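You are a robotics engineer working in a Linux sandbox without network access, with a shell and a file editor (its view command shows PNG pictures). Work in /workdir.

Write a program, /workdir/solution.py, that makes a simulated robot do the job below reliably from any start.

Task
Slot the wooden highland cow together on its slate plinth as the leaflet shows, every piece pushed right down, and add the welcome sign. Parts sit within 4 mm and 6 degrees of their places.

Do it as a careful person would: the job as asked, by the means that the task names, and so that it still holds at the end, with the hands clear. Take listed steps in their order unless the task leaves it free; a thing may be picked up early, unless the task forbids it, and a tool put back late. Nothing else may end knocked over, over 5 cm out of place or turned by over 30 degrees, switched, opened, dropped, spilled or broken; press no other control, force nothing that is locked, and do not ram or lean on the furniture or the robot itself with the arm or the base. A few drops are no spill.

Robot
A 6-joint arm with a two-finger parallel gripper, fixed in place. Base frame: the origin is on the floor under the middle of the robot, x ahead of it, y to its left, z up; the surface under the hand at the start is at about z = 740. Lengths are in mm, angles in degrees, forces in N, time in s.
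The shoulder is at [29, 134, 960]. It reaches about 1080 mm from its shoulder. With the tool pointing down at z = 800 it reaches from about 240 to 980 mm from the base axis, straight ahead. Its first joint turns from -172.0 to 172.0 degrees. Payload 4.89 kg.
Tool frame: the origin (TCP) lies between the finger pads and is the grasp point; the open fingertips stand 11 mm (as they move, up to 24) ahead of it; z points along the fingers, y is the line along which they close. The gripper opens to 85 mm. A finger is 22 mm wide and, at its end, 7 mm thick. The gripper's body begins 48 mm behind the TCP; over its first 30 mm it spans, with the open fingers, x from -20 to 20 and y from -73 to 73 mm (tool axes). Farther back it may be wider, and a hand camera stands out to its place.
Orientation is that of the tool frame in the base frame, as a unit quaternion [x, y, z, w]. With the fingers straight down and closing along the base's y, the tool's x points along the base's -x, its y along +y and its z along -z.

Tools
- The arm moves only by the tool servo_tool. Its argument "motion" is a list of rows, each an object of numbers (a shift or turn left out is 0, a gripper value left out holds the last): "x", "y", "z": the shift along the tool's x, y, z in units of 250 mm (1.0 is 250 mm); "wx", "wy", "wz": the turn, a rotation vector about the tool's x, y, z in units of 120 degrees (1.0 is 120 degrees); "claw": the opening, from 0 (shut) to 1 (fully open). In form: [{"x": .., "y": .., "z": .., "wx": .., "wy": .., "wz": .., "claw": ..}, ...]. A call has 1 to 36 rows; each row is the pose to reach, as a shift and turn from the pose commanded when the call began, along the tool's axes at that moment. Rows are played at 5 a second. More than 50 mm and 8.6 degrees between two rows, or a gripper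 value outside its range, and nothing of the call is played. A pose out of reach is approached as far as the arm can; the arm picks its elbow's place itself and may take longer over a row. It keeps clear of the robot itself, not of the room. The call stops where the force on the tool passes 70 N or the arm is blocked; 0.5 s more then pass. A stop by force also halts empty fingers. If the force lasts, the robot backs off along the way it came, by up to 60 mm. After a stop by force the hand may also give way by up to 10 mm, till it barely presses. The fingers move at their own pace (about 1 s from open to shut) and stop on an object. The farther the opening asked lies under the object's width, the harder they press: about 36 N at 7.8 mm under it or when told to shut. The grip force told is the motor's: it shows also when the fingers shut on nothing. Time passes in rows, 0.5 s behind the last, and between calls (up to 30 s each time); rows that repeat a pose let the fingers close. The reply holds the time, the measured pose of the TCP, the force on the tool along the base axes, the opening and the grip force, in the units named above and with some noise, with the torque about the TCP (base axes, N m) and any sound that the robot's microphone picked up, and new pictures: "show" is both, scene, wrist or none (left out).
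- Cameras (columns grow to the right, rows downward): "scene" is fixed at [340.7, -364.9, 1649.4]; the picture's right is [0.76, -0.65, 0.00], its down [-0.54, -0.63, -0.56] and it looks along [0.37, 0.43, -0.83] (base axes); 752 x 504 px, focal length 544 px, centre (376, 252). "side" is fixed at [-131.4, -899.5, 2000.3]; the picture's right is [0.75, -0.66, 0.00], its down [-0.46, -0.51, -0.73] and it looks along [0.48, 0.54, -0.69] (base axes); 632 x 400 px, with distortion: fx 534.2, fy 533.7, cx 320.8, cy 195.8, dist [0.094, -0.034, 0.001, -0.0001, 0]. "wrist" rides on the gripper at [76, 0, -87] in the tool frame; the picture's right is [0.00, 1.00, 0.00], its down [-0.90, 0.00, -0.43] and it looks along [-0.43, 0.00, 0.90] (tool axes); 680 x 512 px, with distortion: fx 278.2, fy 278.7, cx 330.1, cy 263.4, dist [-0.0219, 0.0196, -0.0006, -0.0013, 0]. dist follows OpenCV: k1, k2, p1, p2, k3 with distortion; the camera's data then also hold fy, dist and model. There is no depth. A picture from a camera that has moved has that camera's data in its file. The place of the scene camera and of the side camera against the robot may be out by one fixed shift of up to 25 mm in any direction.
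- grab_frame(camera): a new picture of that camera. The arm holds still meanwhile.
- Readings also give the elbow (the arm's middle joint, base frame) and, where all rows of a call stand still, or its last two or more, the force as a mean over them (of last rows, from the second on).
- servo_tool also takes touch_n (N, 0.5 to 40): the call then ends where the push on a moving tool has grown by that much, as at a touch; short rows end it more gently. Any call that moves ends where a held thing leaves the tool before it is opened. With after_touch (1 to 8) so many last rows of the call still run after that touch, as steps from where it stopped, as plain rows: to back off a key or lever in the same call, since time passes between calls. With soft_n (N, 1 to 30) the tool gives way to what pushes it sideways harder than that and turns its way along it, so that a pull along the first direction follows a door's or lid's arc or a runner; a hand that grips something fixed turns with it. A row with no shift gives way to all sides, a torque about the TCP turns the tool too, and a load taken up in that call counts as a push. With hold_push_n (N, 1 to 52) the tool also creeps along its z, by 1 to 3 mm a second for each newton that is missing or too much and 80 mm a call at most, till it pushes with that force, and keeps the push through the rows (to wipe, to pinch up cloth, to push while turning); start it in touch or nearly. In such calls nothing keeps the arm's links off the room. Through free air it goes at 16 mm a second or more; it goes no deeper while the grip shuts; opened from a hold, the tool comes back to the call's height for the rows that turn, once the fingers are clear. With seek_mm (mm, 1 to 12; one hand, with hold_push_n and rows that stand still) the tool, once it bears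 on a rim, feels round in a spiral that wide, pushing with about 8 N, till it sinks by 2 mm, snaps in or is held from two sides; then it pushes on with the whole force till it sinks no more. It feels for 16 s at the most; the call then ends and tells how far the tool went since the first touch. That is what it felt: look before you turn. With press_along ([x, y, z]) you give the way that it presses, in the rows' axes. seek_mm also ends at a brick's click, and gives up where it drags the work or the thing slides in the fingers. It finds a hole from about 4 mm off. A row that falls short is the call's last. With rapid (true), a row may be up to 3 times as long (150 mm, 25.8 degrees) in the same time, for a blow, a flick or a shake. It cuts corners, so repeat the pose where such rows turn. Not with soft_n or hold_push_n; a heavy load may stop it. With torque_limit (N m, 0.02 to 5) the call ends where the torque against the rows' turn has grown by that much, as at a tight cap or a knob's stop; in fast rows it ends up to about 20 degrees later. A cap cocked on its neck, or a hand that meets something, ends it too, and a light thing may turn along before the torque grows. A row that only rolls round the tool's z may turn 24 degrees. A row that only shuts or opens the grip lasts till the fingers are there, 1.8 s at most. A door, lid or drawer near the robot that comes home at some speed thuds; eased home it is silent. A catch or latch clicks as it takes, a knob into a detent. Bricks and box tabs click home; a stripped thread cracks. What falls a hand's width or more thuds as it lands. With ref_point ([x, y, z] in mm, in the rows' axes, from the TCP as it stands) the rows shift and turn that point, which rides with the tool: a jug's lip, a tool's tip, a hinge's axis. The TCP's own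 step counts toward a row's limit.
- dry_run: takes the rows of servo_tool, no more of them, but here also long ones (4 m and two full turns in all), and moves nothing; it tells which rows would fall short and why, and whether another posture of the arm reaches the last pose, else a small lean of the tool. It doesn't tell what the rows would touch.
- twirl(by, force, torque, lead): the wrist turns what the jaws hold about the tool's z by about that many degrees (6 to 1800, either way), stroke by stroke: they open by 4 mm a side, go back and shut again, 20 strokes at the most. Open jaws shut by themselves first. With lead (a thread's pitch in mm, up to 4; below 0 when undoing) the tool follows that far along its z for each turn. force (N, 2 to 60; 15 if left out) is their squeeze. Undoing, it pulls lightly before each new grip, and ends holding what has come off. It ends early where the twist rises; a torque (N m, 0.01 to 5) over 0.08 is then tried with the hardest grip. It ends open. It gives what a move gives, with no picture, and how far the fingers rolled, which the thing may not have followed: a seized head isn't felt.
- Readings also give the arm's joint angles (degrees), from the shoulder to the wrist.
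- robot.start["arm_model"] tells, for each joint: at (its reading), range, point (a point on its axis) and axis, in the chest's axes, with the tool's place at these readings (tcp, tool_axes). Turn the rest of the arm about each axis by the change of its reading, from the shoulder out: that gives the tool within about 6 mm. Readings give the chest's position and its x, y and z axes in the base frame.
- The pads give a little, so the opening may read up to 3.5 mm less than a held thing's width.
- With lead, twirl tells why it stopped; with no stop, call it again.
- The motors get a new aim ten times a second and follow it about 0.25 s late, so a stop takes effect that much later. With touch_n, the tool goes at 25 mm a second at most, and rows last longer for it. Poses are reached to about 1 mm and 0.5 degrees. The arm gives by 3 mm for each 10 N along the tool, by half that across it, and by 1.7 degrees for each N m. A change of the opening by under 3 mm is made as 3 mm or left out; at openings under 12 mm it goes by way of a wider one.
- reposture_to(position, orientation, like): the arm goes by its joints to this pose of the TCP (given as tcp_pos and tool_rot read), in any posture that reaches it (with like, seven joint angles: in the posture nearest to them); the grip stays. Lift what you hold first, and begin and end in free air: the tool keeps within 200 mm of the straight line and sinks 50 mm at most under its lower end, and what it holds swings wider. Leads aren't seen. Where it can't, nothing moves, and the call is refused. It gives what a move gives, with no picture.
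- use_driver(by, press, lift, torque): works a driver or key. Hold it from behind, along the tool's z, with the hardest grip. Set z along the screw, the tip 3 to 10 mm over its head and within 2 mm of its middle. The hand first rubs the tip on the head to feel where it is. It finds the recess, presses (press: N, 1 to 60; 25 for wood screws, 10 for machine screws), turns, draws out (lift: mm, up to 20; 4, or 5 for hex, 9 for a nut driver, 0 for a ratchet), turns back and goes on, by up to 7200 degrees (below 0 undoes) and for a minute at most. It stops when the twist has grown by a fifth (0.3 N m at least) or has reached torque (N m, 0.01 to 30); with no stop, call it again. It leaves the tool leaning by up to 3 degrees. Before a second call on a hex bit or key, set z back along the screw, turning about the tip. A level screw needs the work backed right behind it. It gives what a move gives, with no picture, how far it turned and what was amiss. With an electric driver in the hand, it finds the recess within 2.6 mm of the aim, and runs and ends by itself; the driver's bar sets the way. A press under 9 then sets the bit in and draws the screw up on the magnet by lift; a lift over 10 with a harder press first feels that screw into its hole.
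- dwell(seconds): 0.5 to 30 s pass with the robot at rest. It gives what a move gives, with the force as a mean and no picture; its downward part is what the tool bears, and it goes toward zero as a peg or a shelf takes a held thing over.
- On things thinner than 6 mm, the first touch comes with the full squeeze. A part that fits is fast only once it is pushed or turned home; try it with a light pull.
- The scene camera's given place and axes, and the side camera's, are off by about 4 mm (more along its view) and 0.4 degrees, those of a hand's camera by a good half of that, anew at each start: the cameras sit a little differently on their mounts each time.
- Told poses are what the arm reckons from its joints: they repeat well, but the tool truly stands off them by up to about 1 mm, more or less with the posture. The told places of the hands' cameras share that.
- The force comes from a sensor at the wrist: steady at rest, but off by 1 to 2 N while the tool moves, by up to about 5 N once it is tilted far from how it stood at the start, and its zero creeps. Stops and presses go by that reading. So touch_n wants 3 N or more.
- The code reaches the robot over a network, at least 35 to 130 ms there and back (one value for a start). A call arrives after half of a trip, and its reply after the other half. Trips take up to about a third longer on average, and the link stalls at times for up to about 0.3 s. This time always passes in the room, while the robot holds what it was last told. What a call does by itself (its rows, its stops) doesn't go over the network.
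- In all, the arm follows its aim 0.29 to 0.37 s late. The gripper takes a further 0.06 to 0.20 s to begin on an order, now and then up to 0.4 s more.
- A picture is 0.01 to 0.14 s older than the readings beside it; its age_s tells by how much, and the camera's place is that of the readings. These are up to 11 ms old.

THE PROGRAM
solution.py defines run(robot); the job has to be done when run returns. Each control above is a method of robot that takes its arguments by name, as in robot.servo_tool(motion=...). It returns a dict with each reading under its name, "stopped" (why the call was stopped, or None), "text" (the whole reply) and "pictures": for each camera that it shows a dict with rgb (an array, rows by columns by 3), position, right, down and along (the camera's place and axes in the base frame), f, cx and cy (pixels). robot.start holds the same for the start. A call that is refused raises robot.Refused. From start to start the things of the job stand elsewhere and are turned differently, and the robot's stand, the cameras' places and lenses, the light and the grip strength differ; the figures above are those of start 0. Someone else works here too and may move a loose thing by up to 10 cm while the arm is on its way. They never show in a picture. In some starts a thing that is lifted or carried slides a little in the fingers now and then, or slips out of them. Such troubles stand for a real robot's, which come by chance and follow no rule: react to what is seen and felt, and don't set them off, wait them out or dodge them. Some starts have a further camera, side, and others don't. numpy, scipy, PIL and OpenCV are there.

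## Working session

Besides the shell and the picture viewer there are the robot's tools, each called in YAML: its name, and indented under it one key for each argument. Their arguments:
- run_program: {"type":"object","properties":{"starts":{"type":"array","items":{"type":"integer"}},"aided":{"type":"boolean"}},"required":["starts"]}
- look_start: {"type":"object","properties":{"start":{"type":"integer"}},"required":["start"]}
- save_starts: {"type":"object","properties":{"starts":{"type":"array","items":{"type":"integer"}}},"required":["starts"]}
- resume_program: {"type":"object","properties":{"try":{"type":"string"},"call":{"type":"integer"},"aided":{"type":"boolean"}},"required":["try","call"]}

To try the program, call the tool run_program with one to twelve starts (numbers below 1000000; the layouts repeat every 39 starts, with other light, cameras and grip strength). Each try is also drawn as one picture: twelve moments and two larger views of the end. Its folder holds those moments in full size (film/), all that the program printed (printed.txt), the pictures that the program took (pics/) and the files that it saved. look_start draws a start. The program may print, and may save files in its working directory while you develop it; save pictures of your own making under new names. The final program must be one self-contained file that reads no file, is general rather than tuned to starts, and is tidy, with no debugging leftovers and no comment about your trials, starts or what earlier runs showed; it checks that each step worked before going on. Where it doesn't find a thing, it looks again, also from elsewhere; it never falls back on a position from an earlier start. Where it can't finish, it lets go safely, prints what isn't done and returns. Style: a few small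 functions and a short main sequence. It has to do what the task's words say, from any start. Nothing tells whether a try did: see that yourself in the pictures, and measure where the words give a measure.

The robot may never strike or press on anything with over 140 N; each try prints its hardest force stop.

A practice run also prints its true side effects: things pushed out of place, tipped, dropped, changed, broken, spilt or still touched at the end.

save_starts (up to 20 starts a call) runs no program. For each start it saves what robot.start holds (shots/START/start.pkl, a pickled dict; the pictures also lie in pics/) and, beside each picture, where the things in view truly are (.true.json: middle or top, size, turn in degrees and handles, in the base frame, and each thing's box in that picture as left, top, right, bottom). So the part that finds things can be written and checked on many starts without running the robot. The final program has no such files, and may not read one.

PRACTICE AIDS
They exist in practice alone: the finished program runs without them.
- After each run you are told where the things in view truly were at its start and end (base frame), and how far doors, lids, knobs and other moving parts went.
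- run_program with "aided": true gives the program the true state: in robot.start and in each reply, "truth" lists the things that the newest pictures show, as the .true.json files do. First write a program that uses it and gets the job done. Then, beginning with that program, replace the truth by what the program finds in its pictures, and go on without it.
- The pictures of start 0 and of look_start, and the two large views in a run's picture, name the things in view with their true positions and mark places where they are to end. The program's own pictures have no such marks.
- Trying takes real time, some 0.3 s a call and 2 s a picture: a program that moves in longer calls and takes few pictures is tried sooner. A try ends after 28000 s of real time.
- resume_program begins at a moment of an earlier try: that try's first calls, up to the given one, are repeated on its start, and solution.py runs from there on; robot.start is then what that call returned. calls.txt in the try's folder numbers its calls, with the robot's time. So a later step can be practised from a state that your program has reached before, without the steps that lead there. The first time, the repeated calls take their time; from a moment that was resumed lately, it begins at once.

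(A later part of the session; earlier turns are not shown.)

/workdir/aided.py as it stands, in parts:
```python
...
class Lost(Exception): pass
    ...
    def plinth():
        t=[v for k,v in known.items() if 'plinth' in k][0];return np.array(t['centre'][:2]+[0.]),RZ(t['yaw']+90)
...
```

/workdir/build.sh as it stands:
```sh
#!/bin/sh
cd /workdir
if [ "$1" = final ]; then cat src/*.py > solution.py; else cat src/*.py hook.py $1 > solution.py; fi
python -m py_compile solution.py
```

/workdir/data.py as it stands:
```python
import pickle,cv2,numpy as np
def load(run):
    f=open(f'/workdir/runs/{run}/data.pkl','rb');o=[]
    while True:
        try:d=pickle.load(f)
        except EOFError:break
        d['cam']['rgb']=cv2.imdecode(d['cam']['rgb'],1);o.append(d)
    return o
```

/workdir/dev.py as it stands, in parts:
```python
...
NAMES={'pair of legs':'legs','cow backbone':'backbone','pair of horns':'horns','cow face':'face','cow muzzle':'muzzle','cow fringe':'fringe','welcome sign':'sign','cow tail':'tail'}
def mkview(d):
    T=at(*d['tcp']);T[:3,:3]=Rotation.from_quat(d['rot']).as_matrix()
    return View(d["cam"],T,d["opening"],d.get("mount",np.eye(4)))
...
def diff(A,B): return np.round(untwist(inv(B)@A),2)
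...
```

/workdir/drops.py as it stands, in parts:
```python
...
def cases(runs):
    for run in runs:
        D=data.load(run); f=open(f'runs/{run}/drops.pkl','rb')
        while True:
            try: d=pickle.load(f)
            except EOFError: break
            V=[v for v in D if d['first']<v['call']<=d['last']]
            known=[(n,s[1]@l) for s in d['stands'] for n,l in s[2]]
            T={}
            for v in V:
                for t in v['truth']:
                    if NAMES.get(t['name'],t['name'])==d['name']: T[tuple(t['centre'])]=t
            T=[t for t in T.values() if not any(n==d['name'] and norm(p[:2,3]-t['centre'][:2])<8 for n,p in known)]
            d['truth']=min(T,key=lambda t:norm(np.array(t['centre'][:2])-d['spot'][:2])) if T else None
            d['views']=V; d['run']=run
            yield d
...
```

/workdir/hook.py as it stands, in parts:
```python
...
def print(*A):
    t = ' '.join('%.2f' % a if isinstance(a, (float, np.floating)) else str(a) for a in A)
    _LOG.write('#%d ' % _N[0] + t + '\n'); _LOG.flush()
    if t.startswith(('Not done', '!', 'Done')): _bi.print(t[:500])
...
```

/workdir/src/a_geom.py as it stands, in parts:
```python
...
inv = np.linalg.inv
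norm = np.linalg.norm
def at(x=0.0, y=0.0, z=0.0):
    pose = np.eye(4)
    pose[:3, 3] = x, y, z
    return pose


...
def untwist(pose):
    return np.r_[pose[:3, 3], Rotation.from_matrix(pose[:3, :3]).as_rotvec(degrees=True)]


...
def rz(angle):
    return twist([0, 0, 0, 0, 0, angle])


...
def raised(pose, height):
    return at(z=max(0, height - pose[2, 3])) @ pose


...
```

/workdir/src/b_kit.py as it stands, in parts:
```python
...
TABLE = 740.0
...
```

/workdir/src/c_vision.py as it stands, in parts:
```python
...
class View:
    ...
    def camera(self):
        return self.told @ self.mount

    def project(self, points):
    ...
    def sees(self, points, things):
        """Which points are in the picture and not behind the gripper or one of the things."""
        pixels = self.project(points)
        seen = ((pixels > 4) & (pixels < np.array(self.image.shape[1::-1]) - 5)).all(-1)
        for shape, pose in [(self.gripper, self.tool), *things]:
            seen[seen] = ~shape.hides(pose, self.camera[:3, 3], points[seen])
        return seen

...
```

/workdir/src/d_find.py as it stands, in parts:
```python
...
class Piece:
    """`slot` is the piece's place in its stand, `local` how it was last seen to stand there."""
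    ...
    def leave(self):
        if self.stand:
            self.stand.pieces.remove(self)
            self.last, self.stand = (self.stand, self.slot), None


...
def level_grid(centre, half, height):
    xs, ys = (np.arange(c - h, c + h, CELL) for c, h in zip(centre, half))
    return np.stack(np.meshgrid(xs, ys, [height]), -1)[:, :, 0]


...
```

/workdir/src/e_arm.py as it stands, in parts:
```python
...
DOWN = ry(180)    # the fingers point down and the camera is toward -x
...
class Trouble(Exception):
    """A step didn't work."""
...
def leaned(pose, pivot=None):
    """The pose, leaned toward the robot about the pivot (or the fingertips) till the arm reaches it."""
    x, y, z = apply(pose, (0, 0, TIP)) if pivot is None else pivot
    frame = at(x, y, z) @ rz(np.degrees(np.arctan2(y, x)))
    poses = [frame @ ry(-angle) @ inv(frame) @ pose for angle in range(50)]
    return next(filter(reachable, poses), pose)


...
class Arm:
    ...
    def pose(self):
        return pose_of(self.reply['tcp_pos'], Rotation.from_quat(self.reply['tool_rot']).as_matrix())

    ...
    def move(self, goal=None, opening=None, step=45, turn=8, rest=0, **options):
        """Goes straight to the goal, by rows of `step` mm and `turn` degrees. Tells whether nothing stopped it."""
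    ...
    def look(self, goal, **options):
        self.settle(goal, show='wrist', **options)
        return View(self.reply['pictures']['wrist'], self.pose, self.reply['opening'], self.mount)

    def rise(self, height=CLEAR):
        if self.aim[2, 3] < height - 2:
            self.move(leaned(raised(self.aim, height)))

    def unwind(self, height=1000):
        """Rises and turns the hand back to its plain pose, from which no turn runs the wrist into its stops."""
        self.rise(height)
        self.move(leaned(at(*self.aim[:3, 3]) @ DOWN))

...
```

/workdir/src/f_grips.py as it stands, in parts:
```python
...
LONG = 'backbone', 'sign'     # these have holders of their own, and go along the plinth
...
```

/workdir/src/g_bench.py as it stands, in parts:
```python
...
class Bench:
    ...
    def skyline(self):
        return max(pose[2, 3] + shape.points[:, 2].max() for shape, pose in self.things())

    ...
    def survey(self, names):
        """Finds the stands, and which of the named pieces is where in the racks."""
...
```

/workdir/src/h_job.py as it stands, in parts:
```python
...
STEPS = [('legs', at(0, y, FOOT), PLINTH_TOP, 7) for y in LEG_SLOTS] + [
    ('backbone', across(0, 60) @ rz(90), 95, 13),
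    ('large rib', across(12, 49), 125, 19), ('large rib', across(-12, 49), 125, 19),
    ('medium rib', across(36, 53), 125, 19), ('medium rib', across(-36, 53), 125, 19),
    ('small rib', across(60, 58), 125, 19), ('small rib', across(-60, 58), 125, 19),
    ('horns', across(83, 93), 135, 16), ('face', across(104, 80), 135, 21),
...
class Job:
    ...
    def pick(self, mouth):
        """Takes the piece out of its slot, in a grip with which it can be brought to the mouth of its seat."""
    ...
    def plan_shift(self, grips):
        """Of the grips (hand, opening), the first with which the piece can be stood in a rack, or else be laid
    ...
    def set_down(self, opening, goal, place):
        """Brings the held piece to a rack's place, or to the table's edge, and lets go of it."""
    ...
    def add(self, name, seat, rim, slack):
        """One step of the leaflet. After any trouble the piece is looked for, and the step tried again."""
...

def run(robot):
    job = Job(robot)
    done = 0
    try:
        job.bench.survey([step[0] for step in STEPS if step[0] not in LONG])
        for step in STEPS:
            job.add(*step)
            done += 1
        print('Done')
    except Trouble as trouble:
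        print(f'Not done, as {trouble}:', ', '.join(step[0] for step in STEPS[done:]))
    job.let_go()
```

View /workdir/runs/023_start0/film.png

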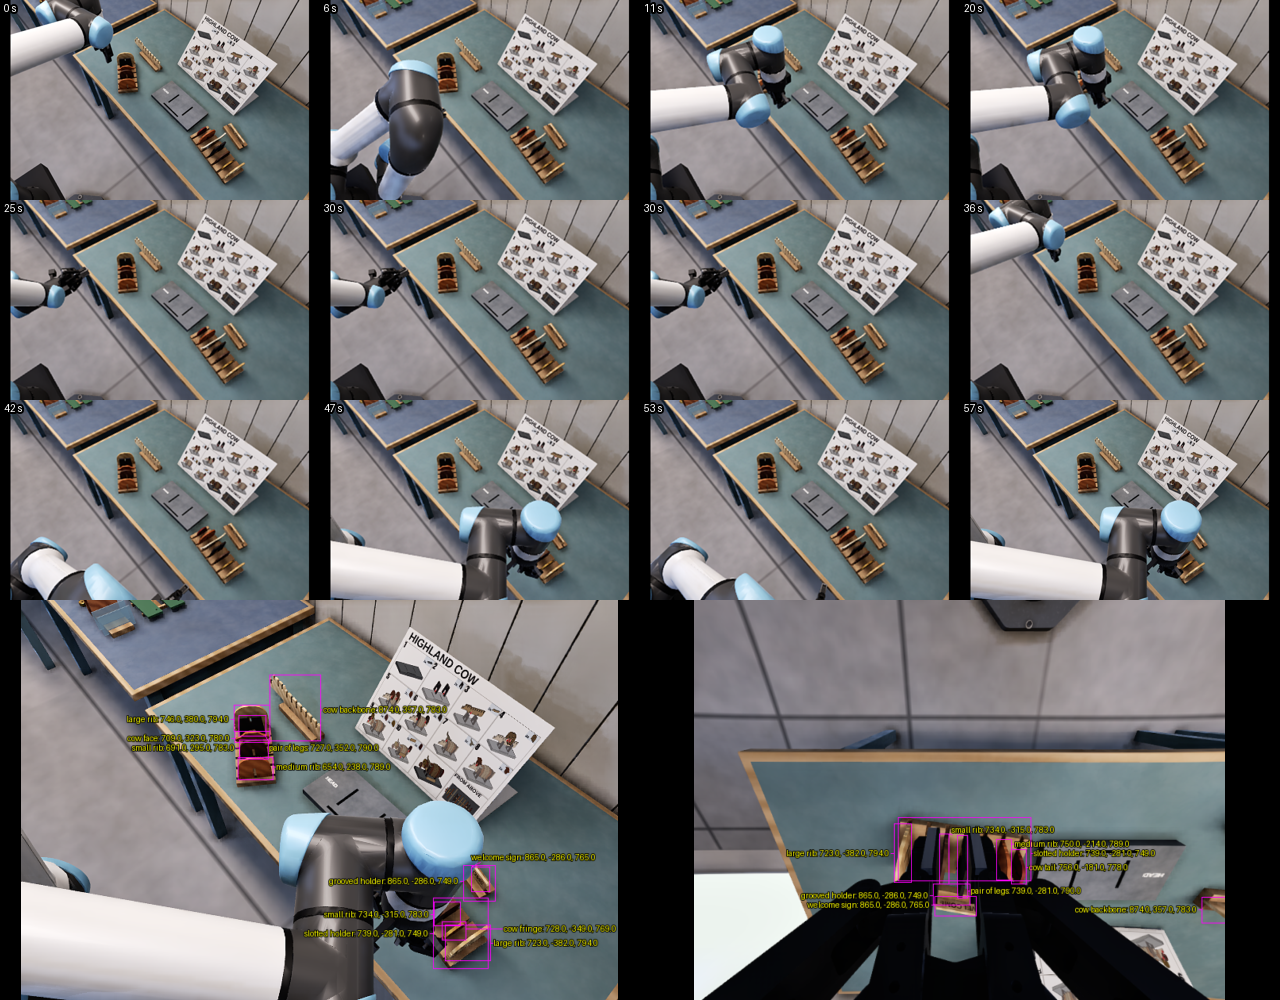

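```bash
cd /workdir
cat > x.py <<'E'


def run(robot):
    job = Job(robot); arm, bench = job.arm, job.bench
    def scan():
        arm.unwind(); arm.move(opening=85, rest=4)
        first = _N[0]
        for x, yaw in (830, 90), (650, -90), (960, 0):
            arm.rise(1020); arm.move(at(700, 0, 1020) @ DOWN)
            [arm.look(leaned(at(x, y, 1020) @ rz(yaw) @ DOWN)) for y in np.linspace(-450, 420, 6) + (yaw < 0) * -60 + (yaw > 0) * 60]
        arm.unwind()
        return first, _N[0]
    bench.survey([step[0] for step in STEPS if step[0] not in LONG])
    before = scan()
    rng = np.random.default_rng(int(abs(job.plinth.pose[0, 3] * 1e6)))
    drops = 0
    early = rng.random() < .35
    for name, seat, rim, slack in STEPS:
        if rng.random() > ({'legs': .3, 'backbone': .8}.get(name, 0) if early else {'legs': 0, 'backbone': 0, 'sign': .8}.get(name, .35)):
            try: job.add(name, seat, rim, slack)
            except Trouble as t:
                print('! gave up', t)
                if arm.holds: return
            continue
        goal = job.plinth.pose @ seat
        job.piece = piece = min((p for s in bench.stands[1:] for p in s.pieces if p.name == name), key=lambda p: norm((p.stand.pose @ p.slot - goal)[:3, 3]))
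        try: job.pick(raised(goal, TABLE + rim + 20))
        except Trouble as t:
            print('! no pick', t); arm.rise(); continue
        over = leaned(raised(goal, bench.skyline() + 15) @ job.hand)
        if rng.random() < .5:
            arm.move(at(z=rng.uniform(.05, 1) * (over[2, 3] - arm.aim[2, 3])) @ arm.aim); arm.move(opening=9.5, rest=2); how = 'rise'
        else:
            arm.rise(over[2, 3]); way = untwist(inv(arm.aim) @ over); n = int(np.ceil(max(norm(way[:3]) / 45, norm(way[3:]) / 8))); k = rng.integers(0, n)
            rows = [dict(zip(('x', 'y', 'z', 'wx', 'wy', 'wz'), (way * min(1, (i + 1) / n) / np.repeat((250, 120), 3)).tolist()), claw=0 if i < k else 14 / 85) for i in range(k + 3)]
            arm.reply = robot.servo_tool(motion=rows); arm.aim = arm.pose; how = 'traverse %d/%d' % (k, n)
        arm.shut = False
        spot = arm.pose[:3, 3]
        print('drop', name, how, spot)
        after = scan()
        _pk.dump(dict(before=before, after=after, name=name, how=how, spot=spot, home=(bench.stands.index(piece.last[0]), piece.last[1]), seat=seat, edge=bench.edge, stands=[(s.name, s.pose, [(p.name, p.local) for p in s.pieces]) for s in bench.stands]), _DR); _DR.flush()
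        drops += 1
        if name in ('legs', 'backbone') or drops == 4: break
        before = after
_DR = open('drops.pkl', 'wb')
E
sed -i 's/^def run(robot):$/def run(robot):/' x.py; sed -i "s/for _ in range(6):\n            try/XX/" src/h_job.py; cat > nores.py <<'E'


def _no(self, seat):
    if self.arm.holds: self.set_down(*self.plan_shift([(self.hand, 16)])[1:]); return
    raise Trouble('no rescue')
Job.rescue = _no
E
./build.sh "nores.py x.py" && echo ok
```

```text
ok
```

run_program:
  starts: [1,2,3,4,5,6,7,8,9,11]
  aided: true

```text
start 1: the program ran to its end; ended at 187 s after 78 calls; force stops 0; side effects: none; picture: runs/024_start1/film.png
truly, at the start (base frame, mm): large rib middle [799.0, 393.0, 794.0], turned -28.0 degrees; pair of legs middle [782.0, 363.0, 790.0], turned -28.0 degrees; cow face middle [766.0, 333.0, 780.0], turned -28.0 degrees; small rib middle [750.0, 304.0, 783.0], turned -28.0 degrees; cow muzzle middle [734.0, 274.0, 767.0], turned -28.0 degrees; medium rib middle [718.0, 244.0, 789.0], turned -28.0 degrees; cow tail middle [791.0, -203.0, 778.0], turned -24.0 degrees; medium rib middle [778.0, -234.0, 789.0], turned -24.0 degrees; pair of horns middle [764.0, -265.0, 783.0], turned -24.0 degrees; pair of legs middle [750.0, -296.0, 790.0], turned -24.0 degrees; small rib middle [736.0, -327.0, 783.0], turned -24.0 degrees; cow fringe middle [722.0, -358.0, 769.0], turned -24.0 degrees; large rib middle [708.0, -389.0, 794.0], turned -24.0 degrees; cow backbone middle [912.0, 302.0, 783.0], turned -101.0 degrees; welcome sign middle [990.0, -285.0, 765.0], turned -72.0 degrees; slotted holder middle [758.0, 319.0, 749.0], turned -118.0 degrees
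truly, at the end (base frame, mm): large rib middle [799.0, 393.0, 794.0], turned -28.0 degrees; pair of legs middle [780.0, 365.0, 791.0], turned -28.0 degrees; cow face middle [766.0, 333.0, 780.0], turned -28.0 degrees; small rib middle [750.0, 303.0, 783.0], turned -28.0 degrees; cow muzzle middle [734.0, 273.0, 767.0], turned -28.0 degrees; medium rib middle [718.0, 244.0, 789.0], turned -28.0 degrees; cow tail middle [791.0, -203.0, 778.0], turned -24.0 degrees; medium rib middle [778.0, -234.0, 789.0], turned -24.0 degrees; pair of horns middle [764.0, -265.0, 783.0], turned -24.0 degrees; pair of legs middle [750.0, -296.0, 790.0], turned -24.0 degrees; small rib middle [736.0, -327.0, 783.0], turned -24.0 degrees; cow fringe middle [722.0, -358.0, 769.0], turned -24.0 degrees; large rib middle [708.0, -389.0, 794.0], turned -24.0 degrees; cow backbone middle [912.0, 302.0, 783.0], turned -101.0 degrees; welcome sign middle [990.0, -285.0, 765.0], turned -72.0 degrees; grooved holder middle [905.0, 267.0, 749.0], turned -101.0 degrees

start 2: the program ran to its end; ended at 556 s after 257 calls; force stops 0; side effects: cow rib is still touched; picture: runs/024_start2/film.png
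truly, at the start (base frame, mm): large rib middle [860.0, 287.0, 794.0], turned -6.0 degrees; pair of legs middle [856.0, 253.0, 790.0], turned -6.0 degrees; cow face middle [853.0, 219.0, 780.0], turned -6.0 degrees; small rib middle [850.0, 185.0, 783.0], turned -6.0 degrees; cow muzzle middle [846.0, 151.0, 767.0], turned -6.0 degrees; medium rib middle [843.0, 117.0, 789.0], turned -6.0 degrees; cow tail middle [783.0, -290.0, 778.0], turned 15.0 degrees; medium rib middle [792.0, -323.0, 789.0], turned 15.0 degrees; pair of horns middle [801.0, -356.0, 783.0], turned 15.0 degrees; pair of legs middle [810.0, -389.0, 790.0], turned 15.0 degrees; small rib middle [819.0, -422.0, 783.0], turned 15.0 degrees; cow fringe middle [828.0, -454.0, 769.0], turned 15.0 degrees; large rib middle [837.0, -487.0, 794.0], turned 15.0 degrees; cow backbone middle [980.0, 260.0, 783.0], turned -89.0 degrees; welcome sign middle [968.0, -345.0, 765.0], turned -83.0 degrees; slotted holder middle [851.0, 202.0, 749.0], turned -96.0 degrees
truly, at the end (base frame, mm): large rib middle [958.0, 129.0, 758.0], turned -135.0 degrees; pair of legs middle [890.0, -62.0, 790.0], turned 0.0 degrees; cow face middle [853.0, 219.0, 780.0], turned -6.0 degrees; small rib middle [158.0, 42.0, 79.0], turned 19.0 degrees; medium rib middle [834.0, 118.0, 789.0], turned -5.0 degrees; cow tail middle [783.0, -290.0, 778.0], turned 15.0 degrees; medium rib middle [891.0, -146.0, 836.0], turned 0.0 degrees; pair of horns middle [801.0, -356.0, 783.0], turned 15.0 degrees; pair of legs middle [890.0, -158.0, 790.0], turned 0.0 degrees; small rib middle [819.0, -422.0, 783.0], turned 15.0 degrees; cow fringe middle [828.0, -454.0, 769.0], turned 15.0 degrees; large rib middle [851.0, -542.0,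 753.0], turned 15.0 degrees; cow backbone middle [890.0, -80.0, 837.0], turned -90.0 degrees; welcome sign middle [968.0, -345.0, 765.0], turned -83.0 degrees; grooved holder middle [979.0, 224.0, 749.0], turned -89.0 degrees; slotted holder middle [851.0, 202.0, 749.0], turned -96.0 degrees

start 3: the program ran to its end; ended at 730 s after 339 calls; force stops 0; side effects: cow rib on the floor; picture: runs/024_start3/film.png
truly, at the start (base frame, mm): large rib middle [710.0, 374.0, 794.0], turned -8.0 degrees; pair of legs middle [705.0, 341.0, 790.0], turned -8.0 degrees; cow face middle [700.0, 307.0, 780.0], turned -8.0 degrees; small rib middle [696.0, 273.0, 783.0], turned -8.0 degrees; cow muzzle middle [691.0, 240.0, 767.0], turned -8.0 degrees; medium rib middle [686.0, 206.0, 789.0], turned -8.0 degrees; cow tail middle [695.0, -227.0, 778.0], turned 9.0 degrees; medium rib middle [701.0, -261.0, 789.0], turned 9.0 degrees; pair of horns middle [706.0, -294.0, 783.0], turned 9.0 degrees; pair of legs middle [711.0, -328.0, 790.0], turned 9.0 degrees; small rib middle [716.0, -362.0, 783.0], turned 9.0 degrees; cow fringe middle [721.0, -395.0, 769.0], turned 9.0 degrees; large rib middle [726.0, -429.0, 794.0], turned 9.0 degrees; cow backbone middle [820.0, 375.0, 783.0], turned -81.0 degrees; welcome sign middle [862.0, -270.0, 765.0], turned -113.0 degrees; slotted holder middle [711.0, -328.0, 749.0], turned -81.0 degrees
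truly, at the end (base frame, mm): large rib middle [712.0, 374.0, 794.0], turned -8.0 degrees; pair of legs middle [790.0, 38.0, 790.0], turned 0.0 degrees; cow face middle [790.0, 94.0, 854.0], turned 0.0 degrees; small rib middle [790.0, 50.0, 835.0], turned -3.0 degrees; cow muzzle middle [628.0, 249.0, 762.0], turned 172.0 degrees; medium rib middle [790.0, 19.0, 859.0], turned 1.0 degrees; cow tail middle [695.0, -227.0, 778.0], turned 9.0 degrees; medium rib middle [791.0, -46.0, 836.0], turned 0.0 degrees; pair of horns middle [718.0, -111.0, 763.0], turned -64.0 degrees; pair of legs middle [790.0, -58.0, 790.0], turned 0.0 degrees; small rib middle [261.0, -463.0, 3.0], turned 49.0 degrees; cow fringe middle [721.0, -395.0, 769.0], turned 9.0 degrees; large rib middle [790.0, -22.0, 837.0], turned 0.0 degrees; cow backbone middle [790.0, 21.0, 837.0], turned -90.0 degrees; welcome sign middle [862.0, -270.0, 765.0], turned -113.0 degrees; grooved holder middle [826.0, 340.0, 749.0], turned -81.0 degrees
! Trouble: the medium rib does not sit right
! Trouble: no rescue
! Trouble: no rescue
! Trouble: no rescue
! Trouble: no rescue
! Trouble: no rescue
! gave up the medium rib could not be put in

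start 4: the program ran to its end; ended at 768 s after 373 calls; force stops 0; side effects: none; picture: runs/024_start4/film.png
truly, at the start (base frame, mm): large rib middle [827.0, 433.0, 794.0], turned -36.0 degrees; pair of legs middle [807.0, 406.0, 790.0], turned -36.0 degrees; cow face middle [787.0, 378.0, 780.0], turned -36.0 degrees; small rib middle [767.0, 351.0, 783.0], turned -36.0 degrees; cow muzzle middle [747.0, 323.0, 767.0], turned -36.0 degrees; medium rib middle [727.0, 296.0, 789.0], turned -36.0 degrees; cow tail middle [729.0, -148.0, 778.0], turned -6.0 degrees; medium rib middle [725.0, -182.0, 789.0], turned -6.0 degrees; pair of horns middle [721.0, -216.0, 783.0], turned -6.0 degrees; pair of legs middle [718.0, -250.0, 790.0], turned -6.0 degrees; small rib middle [714.0, -283.0, 783.0], turned -6.0 degrees; cow fringe middle [710.0, -317.0, 769.0], turned -6.0 degrees; large rib middle [706.0, -351.0, 794.0], turned -6.0 degrees; cow backbone middle [959.0, 272.0, 783.0], turned -86.0 degrees; welcome sign middle [901.0, -267.0, 765.0], turned -99.0 degrees; slate plinth middle [840.0, 50.0, 750.0], turned -90.0 degrees
truly, at the end (base frame, mm): large rib middle [840.0, 52.0, 837.0], turned 0.0 degrees; pair of legs middle [840.0, 88.0, 790.0], turned 0.0 degrees; cow face middle [840.0, 144.0, 854.0], turned 0.0 degrees; small rib middle [840.0, 100.0, 835.0], turned 0.0 degrees; cow muzzle middle [747.0, 323.0, 767.0], turned -36.0 degrees; medium rib middle [726.0, 296.0, 789.0], turned -36.0 degrees; cow tail middle [729.0, -146.0, 778.0], turned -6.0 degrees; medium rib middle [738.0, -174.0, 788.0], turned 6.0 degrees; pair of horns middle [722.0, -213.0, 783.0], turned -6.0 degrees; pair of legs middle [840.0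, -8.0, 790.0], turned 0.0 degrees; small rib middle [840.0, -21.0, 835.0], turned 0.0 degrees; cow fringe middle [840.0, 165.0, 869.0], turned 0.0 degrees; large rib middle [840.0, 28.0, 837.0], turned 0.0 degrees; cow backbone middle [840.0, 70.0, 837.0], turned -90.0 degrees; welcome sign middle [833.0, -330.0, 743.0], turned 87.0 degrees; slotted holder middle [777.0, 365.0, 749.0], turned -126.0 degrees
! Trouble: the fingers did not get round the muzzle
! Trouble: no rescue
! Trouble: no rescue
! Trouble: no rescue
! Trouble: no rescue
! Trouble: no rescue
! gave up the muzzle could not be put in

start 5: the program ran to its end; ended at 712 s after 355 calls; force stops 0; side effects: none; picture: runs/024_start5/film.png
truly, at the start (base frame, mm): large rib middle [739.0, 299.0, 794.0], turned -14.0 degrees; pair of legs middle [731.0, 266.0, 790.0], turned -14.0 degrees; cow face middle [723.0, 233.0, 780.0], turned -14.0 degrees; small rib middle [714.0, 200.0, 783.0], turned -14.0 degrees; cow muzzle middle [706.0, 167.0, 767.0], turned -14.0 degrees; medium rib middle [697.0, 134.0, 789.0], turned -14.0 degrees; cow tail middle [655.0, -278.0, 778.0], turned 20.0 degrees; medium rib middle [667.0, -310.0, 789.0], turned 20.0 degrees; pair of horns middle [678.0, -342.0, 783.0], turned 20.0 degrees; pair of legs middle [689.0, -374.0, 790.0], turned 20.0 degrees; small rib middle [701.0, -406.0, 783.0], turned 20.0 degrees; cow fringe middle [712.0, -438.0, 769.0], turned 20.0 degrees; large rib middle [724.0, -470.0, 794.0], turned 20.0 degrees; cow backbone middle [859.0, 244.0, 783.0], turned -104.0 degrees; welcome sign middle [958.0, -320.0, 765.0], turned -114.0 degrees
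truly, at the end (base frame, mm): large rib middle [790.0, -122.0, 837.0], turned 0.0 degrees; pair of legs middle [790.0, -158.0, 790.0], turned 0.0 degrees; cow face middle [791.0, -6.0, 854.0], turned 0.0 degrees; small rib middle [790.0, -50.0, 835.0], turned -1.0 degrees; cow muzzle middle [791.0, 36.0, 831.0], turned 0.0 degrees; medium rib middle [790.0, -74.0, 836.0], turned -1.0 degrees; cow tail middle [789.0, -194.0, 838.0], turned 0.0 degrees; medium rib middle [790.0, -146.0, 836.0], turned -1.0 degrees; pair of horns middle [790.0, -27.0, 871.0], turned -1.0 degrees; pair of legs middle [790.0, -62.0, 790.0], turned 0.0 degrees; small rib middle [790.0, -170.0, 835.0], turned 0.0 degrees; cow fringe middle [791.0, 15.0, 869.0], turned 0.0 degrees; large rib middle [790.0, -98.0, 837.0], turned 0.0 degrees; cow backbone middle [790.0, -80.0, 837.0], turned -90.0 degrees; welcome sign middle [734.0, -100.0, 765.0], turned -90.0 degrees; slate plinth middle [790.0, -100.0, 750.0], turned -90.0 degrees

start 6: the program ran to its end; ended at 731 s after 349 calls; force stops 0; side effects: none; picture: runs/024_start6/film.png
truly, at the start (base frame, mm): large rib middle [756.0, 311.0, 794.0], turned -19.0 degrees; pair of legs middle [744.0, 279.0, 790.0], turned -19.0 degrees; cow face middle [733.0, 247.0, 780.0], turned -19.0 degrees; small rib middle [722.0, 215.0, 783.0], turned -19.0 degrees; cow muzzle middle [710.0, 182.0, 767.0], turned -19.0 degrees; medium rib middle [699.0, 150.0, 789.0], turned -19.0 degrees; cow tail middle [679.0, -307.0, 778.0], turned 28.0 degrees; medium rib middle [695.0, -337.0, 789.0], turned 28.0 degrees; pair of horns middle [710.0, -367.0, 783.0], turned 28.0 degrees; pair of legs middle [726.0,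 -397.0, 790.0], turned 28.0 degrees; small rib middle [742.0, -427.0, 783.0], turned 28.0 degrees; cow fringe middle [758.0, -457.0, 769.0], turned 28.0 degrees; large rib middle [774.0, -487.0, 794.0], turned 28.0 degrees; cow backbone middle [1023.0, 208.0, 783.0], turned -100.0 degrees; welcome sign middle [890.0, -414.0, 765.0], turned -86.0 degrees; slotted holder middle [726.0, -397.0, 749.0], turned -62.0 degrees
truly, at the end (base frame, mm): large rib middle [755.0, 308.0, 794.0], turned -19.0 degrees; pair of legs middle [840.0, -158.0, 790.0], turned 0.0 degrees; cow face middle [840.0, -6.0, 854.0], turned 0.0 degrees; small rib middle [840.0, -50.0, 835.0], turned 0.0 degrees; cow muzzle middle [840.0, 36.0, 831.0], turned 0.0 degrees; medium rib middle [840.0, -74.0, 836.0], turned 0.0 degrees; cow tail middle [679.0, -307.0, 778.0], turned 28.0 degrees; medium rib middle [698.0, -339.0, 789.0], turned 28.0 degrees; pair of horns middle [710.0, -367.0, 783.0], turned 28.0 degrees; pair of legs middle [840.0, -62.0, 790.0], turned 0.0 degrees; small rib middle [757.0, -249.0, 755.0], turned -56.0 degrees; cow fringe middle [767.0, -452.0, 769.0], turned 28.0 degrees; large rib middle [840.0, -98.0, 837.0], turned 0.0 degrees; cow backbone middle [840.0, -80.0, 837.0], turned -90.0 degrees; welcome sign middle [890.0, -414.0, 765.0], turned -86.0 degrees; grooved holder middle [1012.0, 175.0, 749.0], turned -100.0 degrees
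! Trouble: the fingers did not get round the horns
! Trouble: no rescue
! Trouble: no rescue
! Trouble: no rescue
! Trouble: no rescue
! Trouble: no rescue
! gave up the horns could not be put in

start 7: the program ran to its end; ended at 565 s after 256 calls; force stops 0; side effects: cow rib on the floor; picture: runs/024_start7/film.png
truly, at the start (base frame, mm): large rib middle [781.0, 267.0, 794.0], turned -25.0 degrees; pair of legs middle [767.0, 236.0, 790.0], turned -25.0 degrees; cow face middle [753.0, 205.0, 780.0], turned -25.0 degrees; small rib middle [739.0, 174.0, 783.0], turned -25.0 degrees; cow muzzle middle [725.0, 143.0, 767.0], turned -25.0 degrees; medium rib middle [711.0, 112.0, 789.0], turned -25.0 degrees; cow tail middle [755.0, -301.0, 778.0], turned -9.0 degrees; medium rib middle [750.0, -335.0, 789.0], turned -9.0 degrees; pair of horns middle [744.0, -368.0, 783.0], turned -9.0 degrees; pair of legs middle [739.0, -402.0, 790.0], turned -9.0 degrees; small rib middle [734.0, -435.0, 783.0], turned -9.0 degrees; cow fringe middle [728.0, -469.0, 769.0], turned -9.0 degrees; large rib middle [723.0, -503.0, 794.0], turned -9.0 degrees; cow backbone middle [913.0, 215.0, 783.0], turned -85.0 degrees; welcome sign middle [851.0, -346.0, 765.0], turned -89.0 degrees; slotted holder middle [739.0, -402.0, 749.0], turned -99.0 degrees
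truly, at the end (base frame, mm): large rib middle [727.0, -137.0, 753.0], turned -91.0 degrees; pair of legs middle [840.0, -62.0, 790.0], turned 0.0 degrees; cow face middle [753.0, 205.0, 780.0], turned -25.0 degrees; small rib middle [-185.0, 339.0, 35.0], turned -153.0 degrees; cow muzzle middle [725.0, 143.0, 767.0], turned -25.0 degrees; medium rib middle [796.0, -37.0, 798.0], turned 7.0 degrees; cow tail middle [755.0, -301.0, 778.0], turned -9.0 degrees; medium rib middle [840.0, -146.0, 836.0], turned 0.0 degrees; pair of horns middle [744.0, -368.0, 783.0], turned -9.0 degrees; pair of legs middle [840.0, -158.0, 790.0], turned 0.0 degrees; small rib middle [734.0, -435.0, 783.0], turned -9.0 degrees; cow fringe middle [728.0, -469.0, 769.0], turned -9.0 degrees; large rib middle [810.0, -213.0, 808.0], turned -6.0 degrees; cow backbone middle [840.0, -80.0, 837.0], turned -91.0 degrees; welcome sign middle [851.0, -346.0, 765.0], turned -89.0 degrees; grooved holder middle [916.0, 180.0, 749.0], turned -85.0 degrees

start 8: the program ran to its end; ended at 193 s after 78 calls; force stops 0; side effects: none; picture: runs/024_start8/film.png
truly, at the start (base frame, mm): large rib middle [781.0, 364.0, 794.0], turned 9.0 degrees; pair of legs middle [786.0, 330.0, 790.0], turned 9.0 degrees; cow face middle [792.0, 297.0, 780.0], turned 9.0 degrees; small rib middle [797.0, 263.0, 783.0], turned 9.0 degrees; cow muzzle middle [802.0, 230.0, 767.0], turned 9.0 degrees; medium rib middle [808.0, 196.0, 789.0], turned 9.0 degrees; cow tail middle [766.0, -211.0, 778.0], turned -20.0 degrees; medium rib middle [754.0, -243.0, 789.0], turned -20.0 degrees; pair of horns middle [743.0, -275.0, 783.0], turned -20.0 degrees; pair of legs middle [731.0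, -306.0, 790.0], turned -20.0 degrees; small rib middle [719.0, -338.0, 783.0], turned -20.0 degrees; cow fringe middle [707.0, -370.0, 769.0], turned -20.0 degrees; large rib middle [695.0, -402.0, 794.0], turned -20.0 degrees; cow backbone middle [981.0, 317.0, 783.0], turned -91.0 degrees; welcome sign middle [869.0, -296.0, 765.0], turned -77.0 degrees; slotted holder middle [731.0, -306.0, 749.0], turned -110.0 degrees
truly, at the end (base frame, mm): large rib middle [781.0, 364.0, 794.0], turned 9.0 degrees; pair of legs middle [803.0, 229.0, 792.0], turned 9.0 degrees; cow face middle [792.0, 297.0, 780.0], turned 9.0 degrees; small rib middle [797.0, 264.0, 783.0], turned 9.0 degrees; cow muzzle middle [802.0, 228.0, 768.0], turned 9.0 degrees; medium rib middle [808.0, 192.0, 789.0], turned 9.0 degrees; cow tail middle [766.0, -211.0, 778.0], turned -20.0 degrees; medium rib middle [754.0, -243.0, 789.0], turned -20.0 degrees; pair of horns middle [743.0, -275.0, 783.0], turned -20.0 degrees; pair of legs middle [731.0, -306.0, 790.0], turned -20.0 degrees; small rib middle [719.0, -338.0, 783.0], turned -20.0 degrees; cow fringe middle [707.0, -370.0, 769.0], turned -20.0 degrees; large rib middle [695.0, -402.0, 794.0], turned -20.0 degrees; cow backbone middle [981.0, 317.0, 783.0], turned -91.0 degrees; welcome sign middle [869.0, -296.0, 765.0], turned -77.0 degrees; grooved holder middle [981.0, 282.0, 749.0], turned -91.0 degrees

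start 9: the program ran to its end; ended at 214 s after 94 calls; force stops 0; side effects: none; picture: runs/024_start9/film.png
truly, at the start (base frame, mm): large rib middle [770.0, 448.0, 794.0], turned -8.0 degrees; pair of legs middle [765.0, 414.0, 790.0], turned -8.0 degrees; cow face middle [760.0, 381.0, 780.0], turned -8.0 degrees; small rib middle [755.0, 347.0, 783.0], turned -8.0 degrees; cow muzzle middle [750.0, 313.0, 767.0], turned -8.0 degrees; medium rib middle [745.0, 280.0, 789.0], turned -8.0 degrees; cow tail middle [816.0, -187.0, 778.0], turned -11.0 degrees; medium rib middle [810.0, -220.0, 789.0], turned -11.0 degrees; pair of horns middle [804.0, -253.0, 783.0], turned -11.0 degrees; pair of legs middle [798.0, -287.0, 790.0], turned -11.0 degrees; small rib middle [791.0, -320.0, 783.0], turned -11.0 degrees; cow fringe middle [785.0, -354.0, 769.0], turned -11.0 degrees; large rib middle [779.0, -387.0, 794.0], turned -11.0 degrees; cow backbone middle [949.0, 383.0, 783.0], turned -61.0 degrees; welcome sign middle [959.0, -216.0, 765.0], turned -129.0 degrees; slotted holder middle [758.0, 364.0, 749.0], turned -98.0 degrees
truly, at the end (base frame, mm): large rib middle [770.0, 448.0, 794.0], turned -8.0 degrees; pair of legs middle [890.0, 88.0, 790.0], turned 0.0 degrees; cow face middle [760.0, 381.0, 780.0], turned -8.0 degrees; small rib middle [755.0, 347.0, 783.0], turned -8.0 degrees; cow muzzle middle [750.0, 313.0, 767.0], turned -8.0 degrees; medium rib middle [745.0, 280.0, 789.0], turned -8.0 degrees; cow tail middle [816.0, -187.0, 778.0], turned -11.0 degrees; medium rib middle [810.0, -220.0, 789.0], turned -11.0 degrees; pair of horns middle [804.0, -253.0, 783.0], turned -11.0 degrees; pair of legs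 middle [788.0, -305.0, 793.0], turned -11.0 degrees; small rib middle [791.0, -323.0, 783.0], turned -11.0 degrees; cow fringe middle [785.0, -354.0, 769.0], turned -11.0 degrees; large rib middle [779.0, -387.0, 794.0], turned -11.0 degrees; cow backbone middle [949.0, 383.0, 783.0], turned -61.0 degrees; welcome sign middle [959.0, -216.0, 765.0], turned -129.0 degrees; grooved holder middle [967.0, 352.0, 749.0], turned -61.0 degrees

start 11: the program ran to its end; ended at 759 s after 372 calls; force stops 0; side effects: none; picture: runs/024_start11/film.png
truly, at the start (base frame, mm): large rib middle [750.0, 473.0, 794.0], turned -23.0 degrees; pair of legs middle [737.0, 441.0, 790.0], turned -23.0 degrees; cow face middle [723.0, 410.0, 780.0], turned -23.0 degrees; small rib middle [710.0, 379.0, 783.0], turned -23.0 degrees; cow muzzle middle [697.0, 348.0, 767.0], turned -23.0 degrees; medium rib middle [683.0, 316.0, 789.0], turned -23.0 degrees; cow tail middle [719.0, -185.0, 778.0], turned 10.0 degrees; medium rib middle [724.0, -218.0, 789.0], turned 10.0 degrees; pair of horns middle [730.0, -252.0, 783.0], turned 10.0 degrees; pair of legs middle [736.0, -285.0, 790.0], turned 10.0 degrees; small rib middle [741.0, -319.0, 783.0], turned 10.0 degrees; cow fringe middle [747.0, -352.0, 769.0], turned 10.0 degrees; large rib middle [753.0, -386.0, 794.0], turned 10.0 degrees; cow backbone middle [881.0, 323.0, 783.0], turned -92.0 degrees; welcome sign middle [940.0, -203.0, 765.0], turned -56.0 degrees; slotted holder middle [717.0, 395.0, 749.0], turned -113.0 degrees
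truly, at the end (base frame, mm): large rib middle [790.0, 52.0, 837.0], turned 0.0 degrees; pair of legs middle [790.0, 88.0, 790.0], turned 0.0 degrees; cow face middle [790.0, 144.0, 854.0], turned 0.0 degrees; small rib middle [790.0, 100.0, 835.0], turned 0.0 degrees; medium rib middle [697.0, 167.0, 756.0], turned 171.0 degrees; cow tail middle [718.0, -183.0, 778.0], turned 10.0 degrees; medium rib middle [722.0, -194.0, 796.0], turned 12.0 degrees; pair of horns middle [790.0, 123.0, 871.0], turned 0.0 degrees; pair of legs middle [790.0, -8.0, 790.0], turned 0.0 degrees; small rib middle [791.0, -20.0, 835.0], turned 0.0 degrees; cow fringe middle [746.0, -353.0, 769.0], turned 10.0 degrees; large rib middle [956.0, -143.0, 766.0], turned -155.0 degrees; cow backbone middle [790.0, 70.0, 837.0], turned -90.0 degrees; welcome sign middle [946.0, -203.0, 765.0], turned -61.0 degrees; grooved holder middle [880.0, 287.0, 749.0], turned -92.0 degrees; slotted holder middle [717.0, 394.0, 749.0], turned -113.0 degrees
```

```bash
cd /workdir && cat > drops2.py <<'E'
from dev import *
RUNS=['024_start%d'%s for s in (1,2,3,4,5,6,7,8,9,11)]
def cases(runs=RUNS):
    for run in runs:
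        D=data.load(run); f=open(f'runs/{run}/drops.pkl','rb'); old=[]
        while True:
            try: d=pickle.load(f)
            except EOFError: break
            V=[v for v in D if d['after'][0]<v['call']<=d['after'][1]]
            d['old']=[v for v in D if d['before'][0]<v['call']<=d['before'][1]]
            known=[(n,s[1]@l) for s in d['stands'] for n,l in s[2]]
            T={}
            for v in V:
                for t in v['truth']:
                    if NAMES.get(t['name'],t['name'])==d['name']: T[tuple(np.round(t['centre']))]=t
            T=[t for t in T.values() if not any(n==d['name'] and norm(p[:2,3]-t['centre'][:2])<8 for n,p in known) and not any(norm(np.array(t['centre'])-o)<8 for o in old)]
            d['truth']=min(T,key=lambda t:norm(np.array(t['centre'][:2])-d['spot'][:2])) if T else None
            if T: old.append(np.array(d['truth']['centre']))
            d['views']=V; d['run']=run
            yield d
def job_of(d):
    class R: start=dict(tcp_pos=[0,0,0],tool_rot=[0,1,0,0])
    job=Job(R); b=job.bench
    for s,(n,pose,ps) in zip(b.stands,d['stands']):
        s.pose=pose; s.pieces=[]
        for a,l in ps: Piece(a,s,l)
    b.edge=d['edge']
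    job.piece=Piece(d['name'],b.stands[d['home'][0]],d['home'][1]); job.piece.leave()
    return job
if __name__=='__main__':
    for i,d in enumerate(cases()):
        t=d['truth']; print(i,d['run'][9:],d['name'],d['how'],np.int32(d['spot']),t and (np.int32(t['centre']),t['yaw'],t['tilt'],t['foot_top_z']))
E
python drops2.py | sed 's/array//; s/, dtype=int32//'; nproc; cat loc.py | head -30
```

```text
0 1 legs rise [781 363 910] (([780, 365, 791]), -28.0, 1, [746.0, 835.0])
1 2 large rib traverse 2/9 [877  72 986] (([958, 129, 758]), -135.0, 95, [736.0, 780.0])
2 2 large rib rise [ 831 -487  962] (([ 851, -542,  753]), 15.0, 102, [740.0, 765.0])
3 2 medium rib rise [843 117 963] (([834, 118, 789]), -5.0, 0, [746.0, 832.0])
4 2 small rib traverse 3/6 [873 -50 969] (([158,  42,  79]), 19.0, 92, [45.0, 113.0])
5 3 large rib rise [709 375 888] (([712, 374, 794]), -8.0, 0, [746.0, 843.0])
6 3 small rib rise [ 699 -363  881] (([ 261, -463,    3]), 49.0, 90, [0.0, 6.0])
7 3 horns traverse 5/9 [781  32 960] (([ 718, -111,  763]), -64.0, 106, [740.0, 785.0])
8 3 muzzle rise [674 242 830] (([628, 249, 762]), 172.0, 128, [732.0, 792.0])
9 4 medium rib rise [726 295 974] (([727, 296, 789]), -36.0, 0, [746.0, 832.0])
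10 4 medium rib traverse 0/5 [793 -72 989] (([ 738, -173,  788]), 6.0, 47, [757.0, 820.0])
11 4 horns rise [ 721 -216  872] (([ 722, -213,  783]), -6.0, 5, [746.0, 820.0])
12 4 sign traverse 2/8 [ 824 -107  957] (([ 833, -330,  743]), 87.0, 90, [740.0, 746.0])
13 6 large rib rise [754 309 885] (([756, 310, 794]), -19.0, 0, [746.0, 843.0])
14 6 medium rib rise [ 693 -337  882] (([ 698, -337,  789]), 28.0, 3, [746.0, 832.0])
15 6 small rib traverse 6/7 [ 822 -171  977] (([ 757, -249,  755]), -56.0, 108, [737.0, 774.0])
16 6 fringe rise [ 757 -457  932] (([ 767, -452,  769]), 28.0, 0, [746.0, 793.0])
17 7 large rib traverse 8/9 [840 -98 987] (([ 727, -137,  753]), -91.0, 77, [740.0, 767.0])
18 7 large rib traverse 6/9 [ 841 -123  986] (([ 810, -213,  808]), -6.0, 11, [760.0, 856.0])
19 7 medium rib traverse 4/6 [840 -75 978] (([796, -38, 797]), 7.0, 32, [759.0, 835.0])
20 7 small rib rise [724 180 956] (([-185,  339,   35]), -153.0, 94, [-3.0, 74.0])
21 8 legs traverse 2/7 [824 122 946] (([803, 229, 792]), 9.0, 44, [757.0, 826.0])
22 9 legs traverse 0/7 [ 836 -166  945] (([ 788, -305,  793]), -11.0, 29, [753.0, 834.0])
23 11 large rib traverse 2/10 [ 771 -178  996] (([ 956, -143,  766]), -155.0, 92, [738.0, 794.0])
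24 11 medium rib traverse 5/6 [790  75 989] (([697, 167, 756]), 171.0, 93, [738.0, 773.0])
25 11 medium rib traverse 0/6 [ 756 -107  989] (([ 722, -193,  796]), 12.0, 30, [757.0, 835.0])
26 11 fringe traverse 11/12 [ 748 -348  972] (([ 746, -353,  769]), 10.0, 0, [746.0, 793.0])
2
from drops import *
def job_of(d):
    class R: start=dict(tcp_pos=[0,0,0],tool_rot=[0,1,0,0])
    job=Job(R)
    for s,(n,pose,ps) in zip(job.stands,d['stands']):
        s.pose=pose; s.pieces=[]
        for a,b in ps: Piece(a,s,b)
    return job
if __name__=='__main__':
  sel=[int(a) for a in sys.argv[1:]]; prev={}
  for i,d in enumerate(cases(RUNS)):
    t=d['truth']; shape=SHAPES[d['name']]; old=prev.setdefault(d['run'],[])
    if i not in sel:
        try:
            p,sc=pickle.load(open(f'v/loc{i}.pkl','rb'))[0][:2]
            if norm(apply(p,(shape.low+shape.high)/2)-t['centre'])<6: old.append((shape,p))
        except FileNotFoundError: pass
        continue
    t0=time.time(); job=job_of(d); things=job.things()+old; V=[mkview(v) for v in d['views']]
    for v in V: v.ignore(things)
    x,y,_=d['spot']
    sp=EdgeSpace(V,(x-200,y-200,TABLE-3),(max(job.plinth.pose[0,3]+130,x+100),y+200,TABLE+130),things); t1=time.time()
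    G=list(guesses(sp,shape,[d['home'],d['seat']])); t2=time.time()
    R=sorted([(*fit_freely(V,shape,p,things),k) for k,p in enumerate(G)],key=lambda r:-r[1]); t3=time.time()
    mid=(shape.low+shape.high)/2
    print(i,d['name'],'t %.0f %.0f %.0f'%(t1-t0,t2-t1,t3-t2),' | '.join('%s %.2f k%d'%(np.int32(apply(p,mid)-t['centre']),sc,k) for p,sc,k in R[:4]),flush=True)
    pickle.dump(R,open(f'v/loc{i}.pkl','wb'))
    if norm(apply(R[0][0],mid)-t['centre'])<6: old.append((shape,R[0][0]))
```

```bash
cd /workdir && cat > t7.py <<'E'
from drops2 import *
def changed(v,o):
    pts=level_grid(v.camera[:2,3],(300,300),TABLE)[::30,::30].reshape(-1,3); pts=pts[v.sees(pts,[])]
    H=cv2.findHomography(o.project(pts),v.project(pts))[0]
    old=cv2.warpPerspective(o.image,H,v.image.shape[1::-1],borderMode=cv2.BORDER_REPLICATE)
    return np.abs(np.sqrt(v.image.clip(0)+10)-np.sqrt(old.clip(0)+10)).max(2)
i=int(sys.argv[1])
for k,d in enumerate(cases()):
    if k==i: break
V=[mkview(v) for v in d['views']]; O=[mkview(v) for v in d['old']]
print([np.round(norm(diff(v.camera,o.camera).reshape(2,3),axis=1),1) for v,o in zip(V,O)][:6])
c=np.array(d['truth']['centre']); sel=np.argsort([norm(v.project(c)-(330,200)) for v in V])[:4]
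rows=[]
for k in sel:
    ch=changed(V[k],O[k]); a=np.uint8(V[k].image[...,::-1]); cv2.circle(a,tuple(np.int32(V[k].project(c))),50,(0,255,0),1)
    rows.append(np.vstack([a,cv2.cvtColor(np.uint8((ch*128).clip(0,255)),cv2.COLOR_GRAY2BGR)]))
cv2.imwrite('v/a.png',cv2.resize(np.hstack(rows),None,fx=.6,fy=.6,interpolation=cv2.INTER_AREA))
E
python t7.py 17
```

```text
[array([1.2, 0.2]), array([1.9, 0.2]), array([0.9, 0.2]), array([0.6, 0.2]), array([1.3, 0.1]), array([0.6, 0.4])]
```

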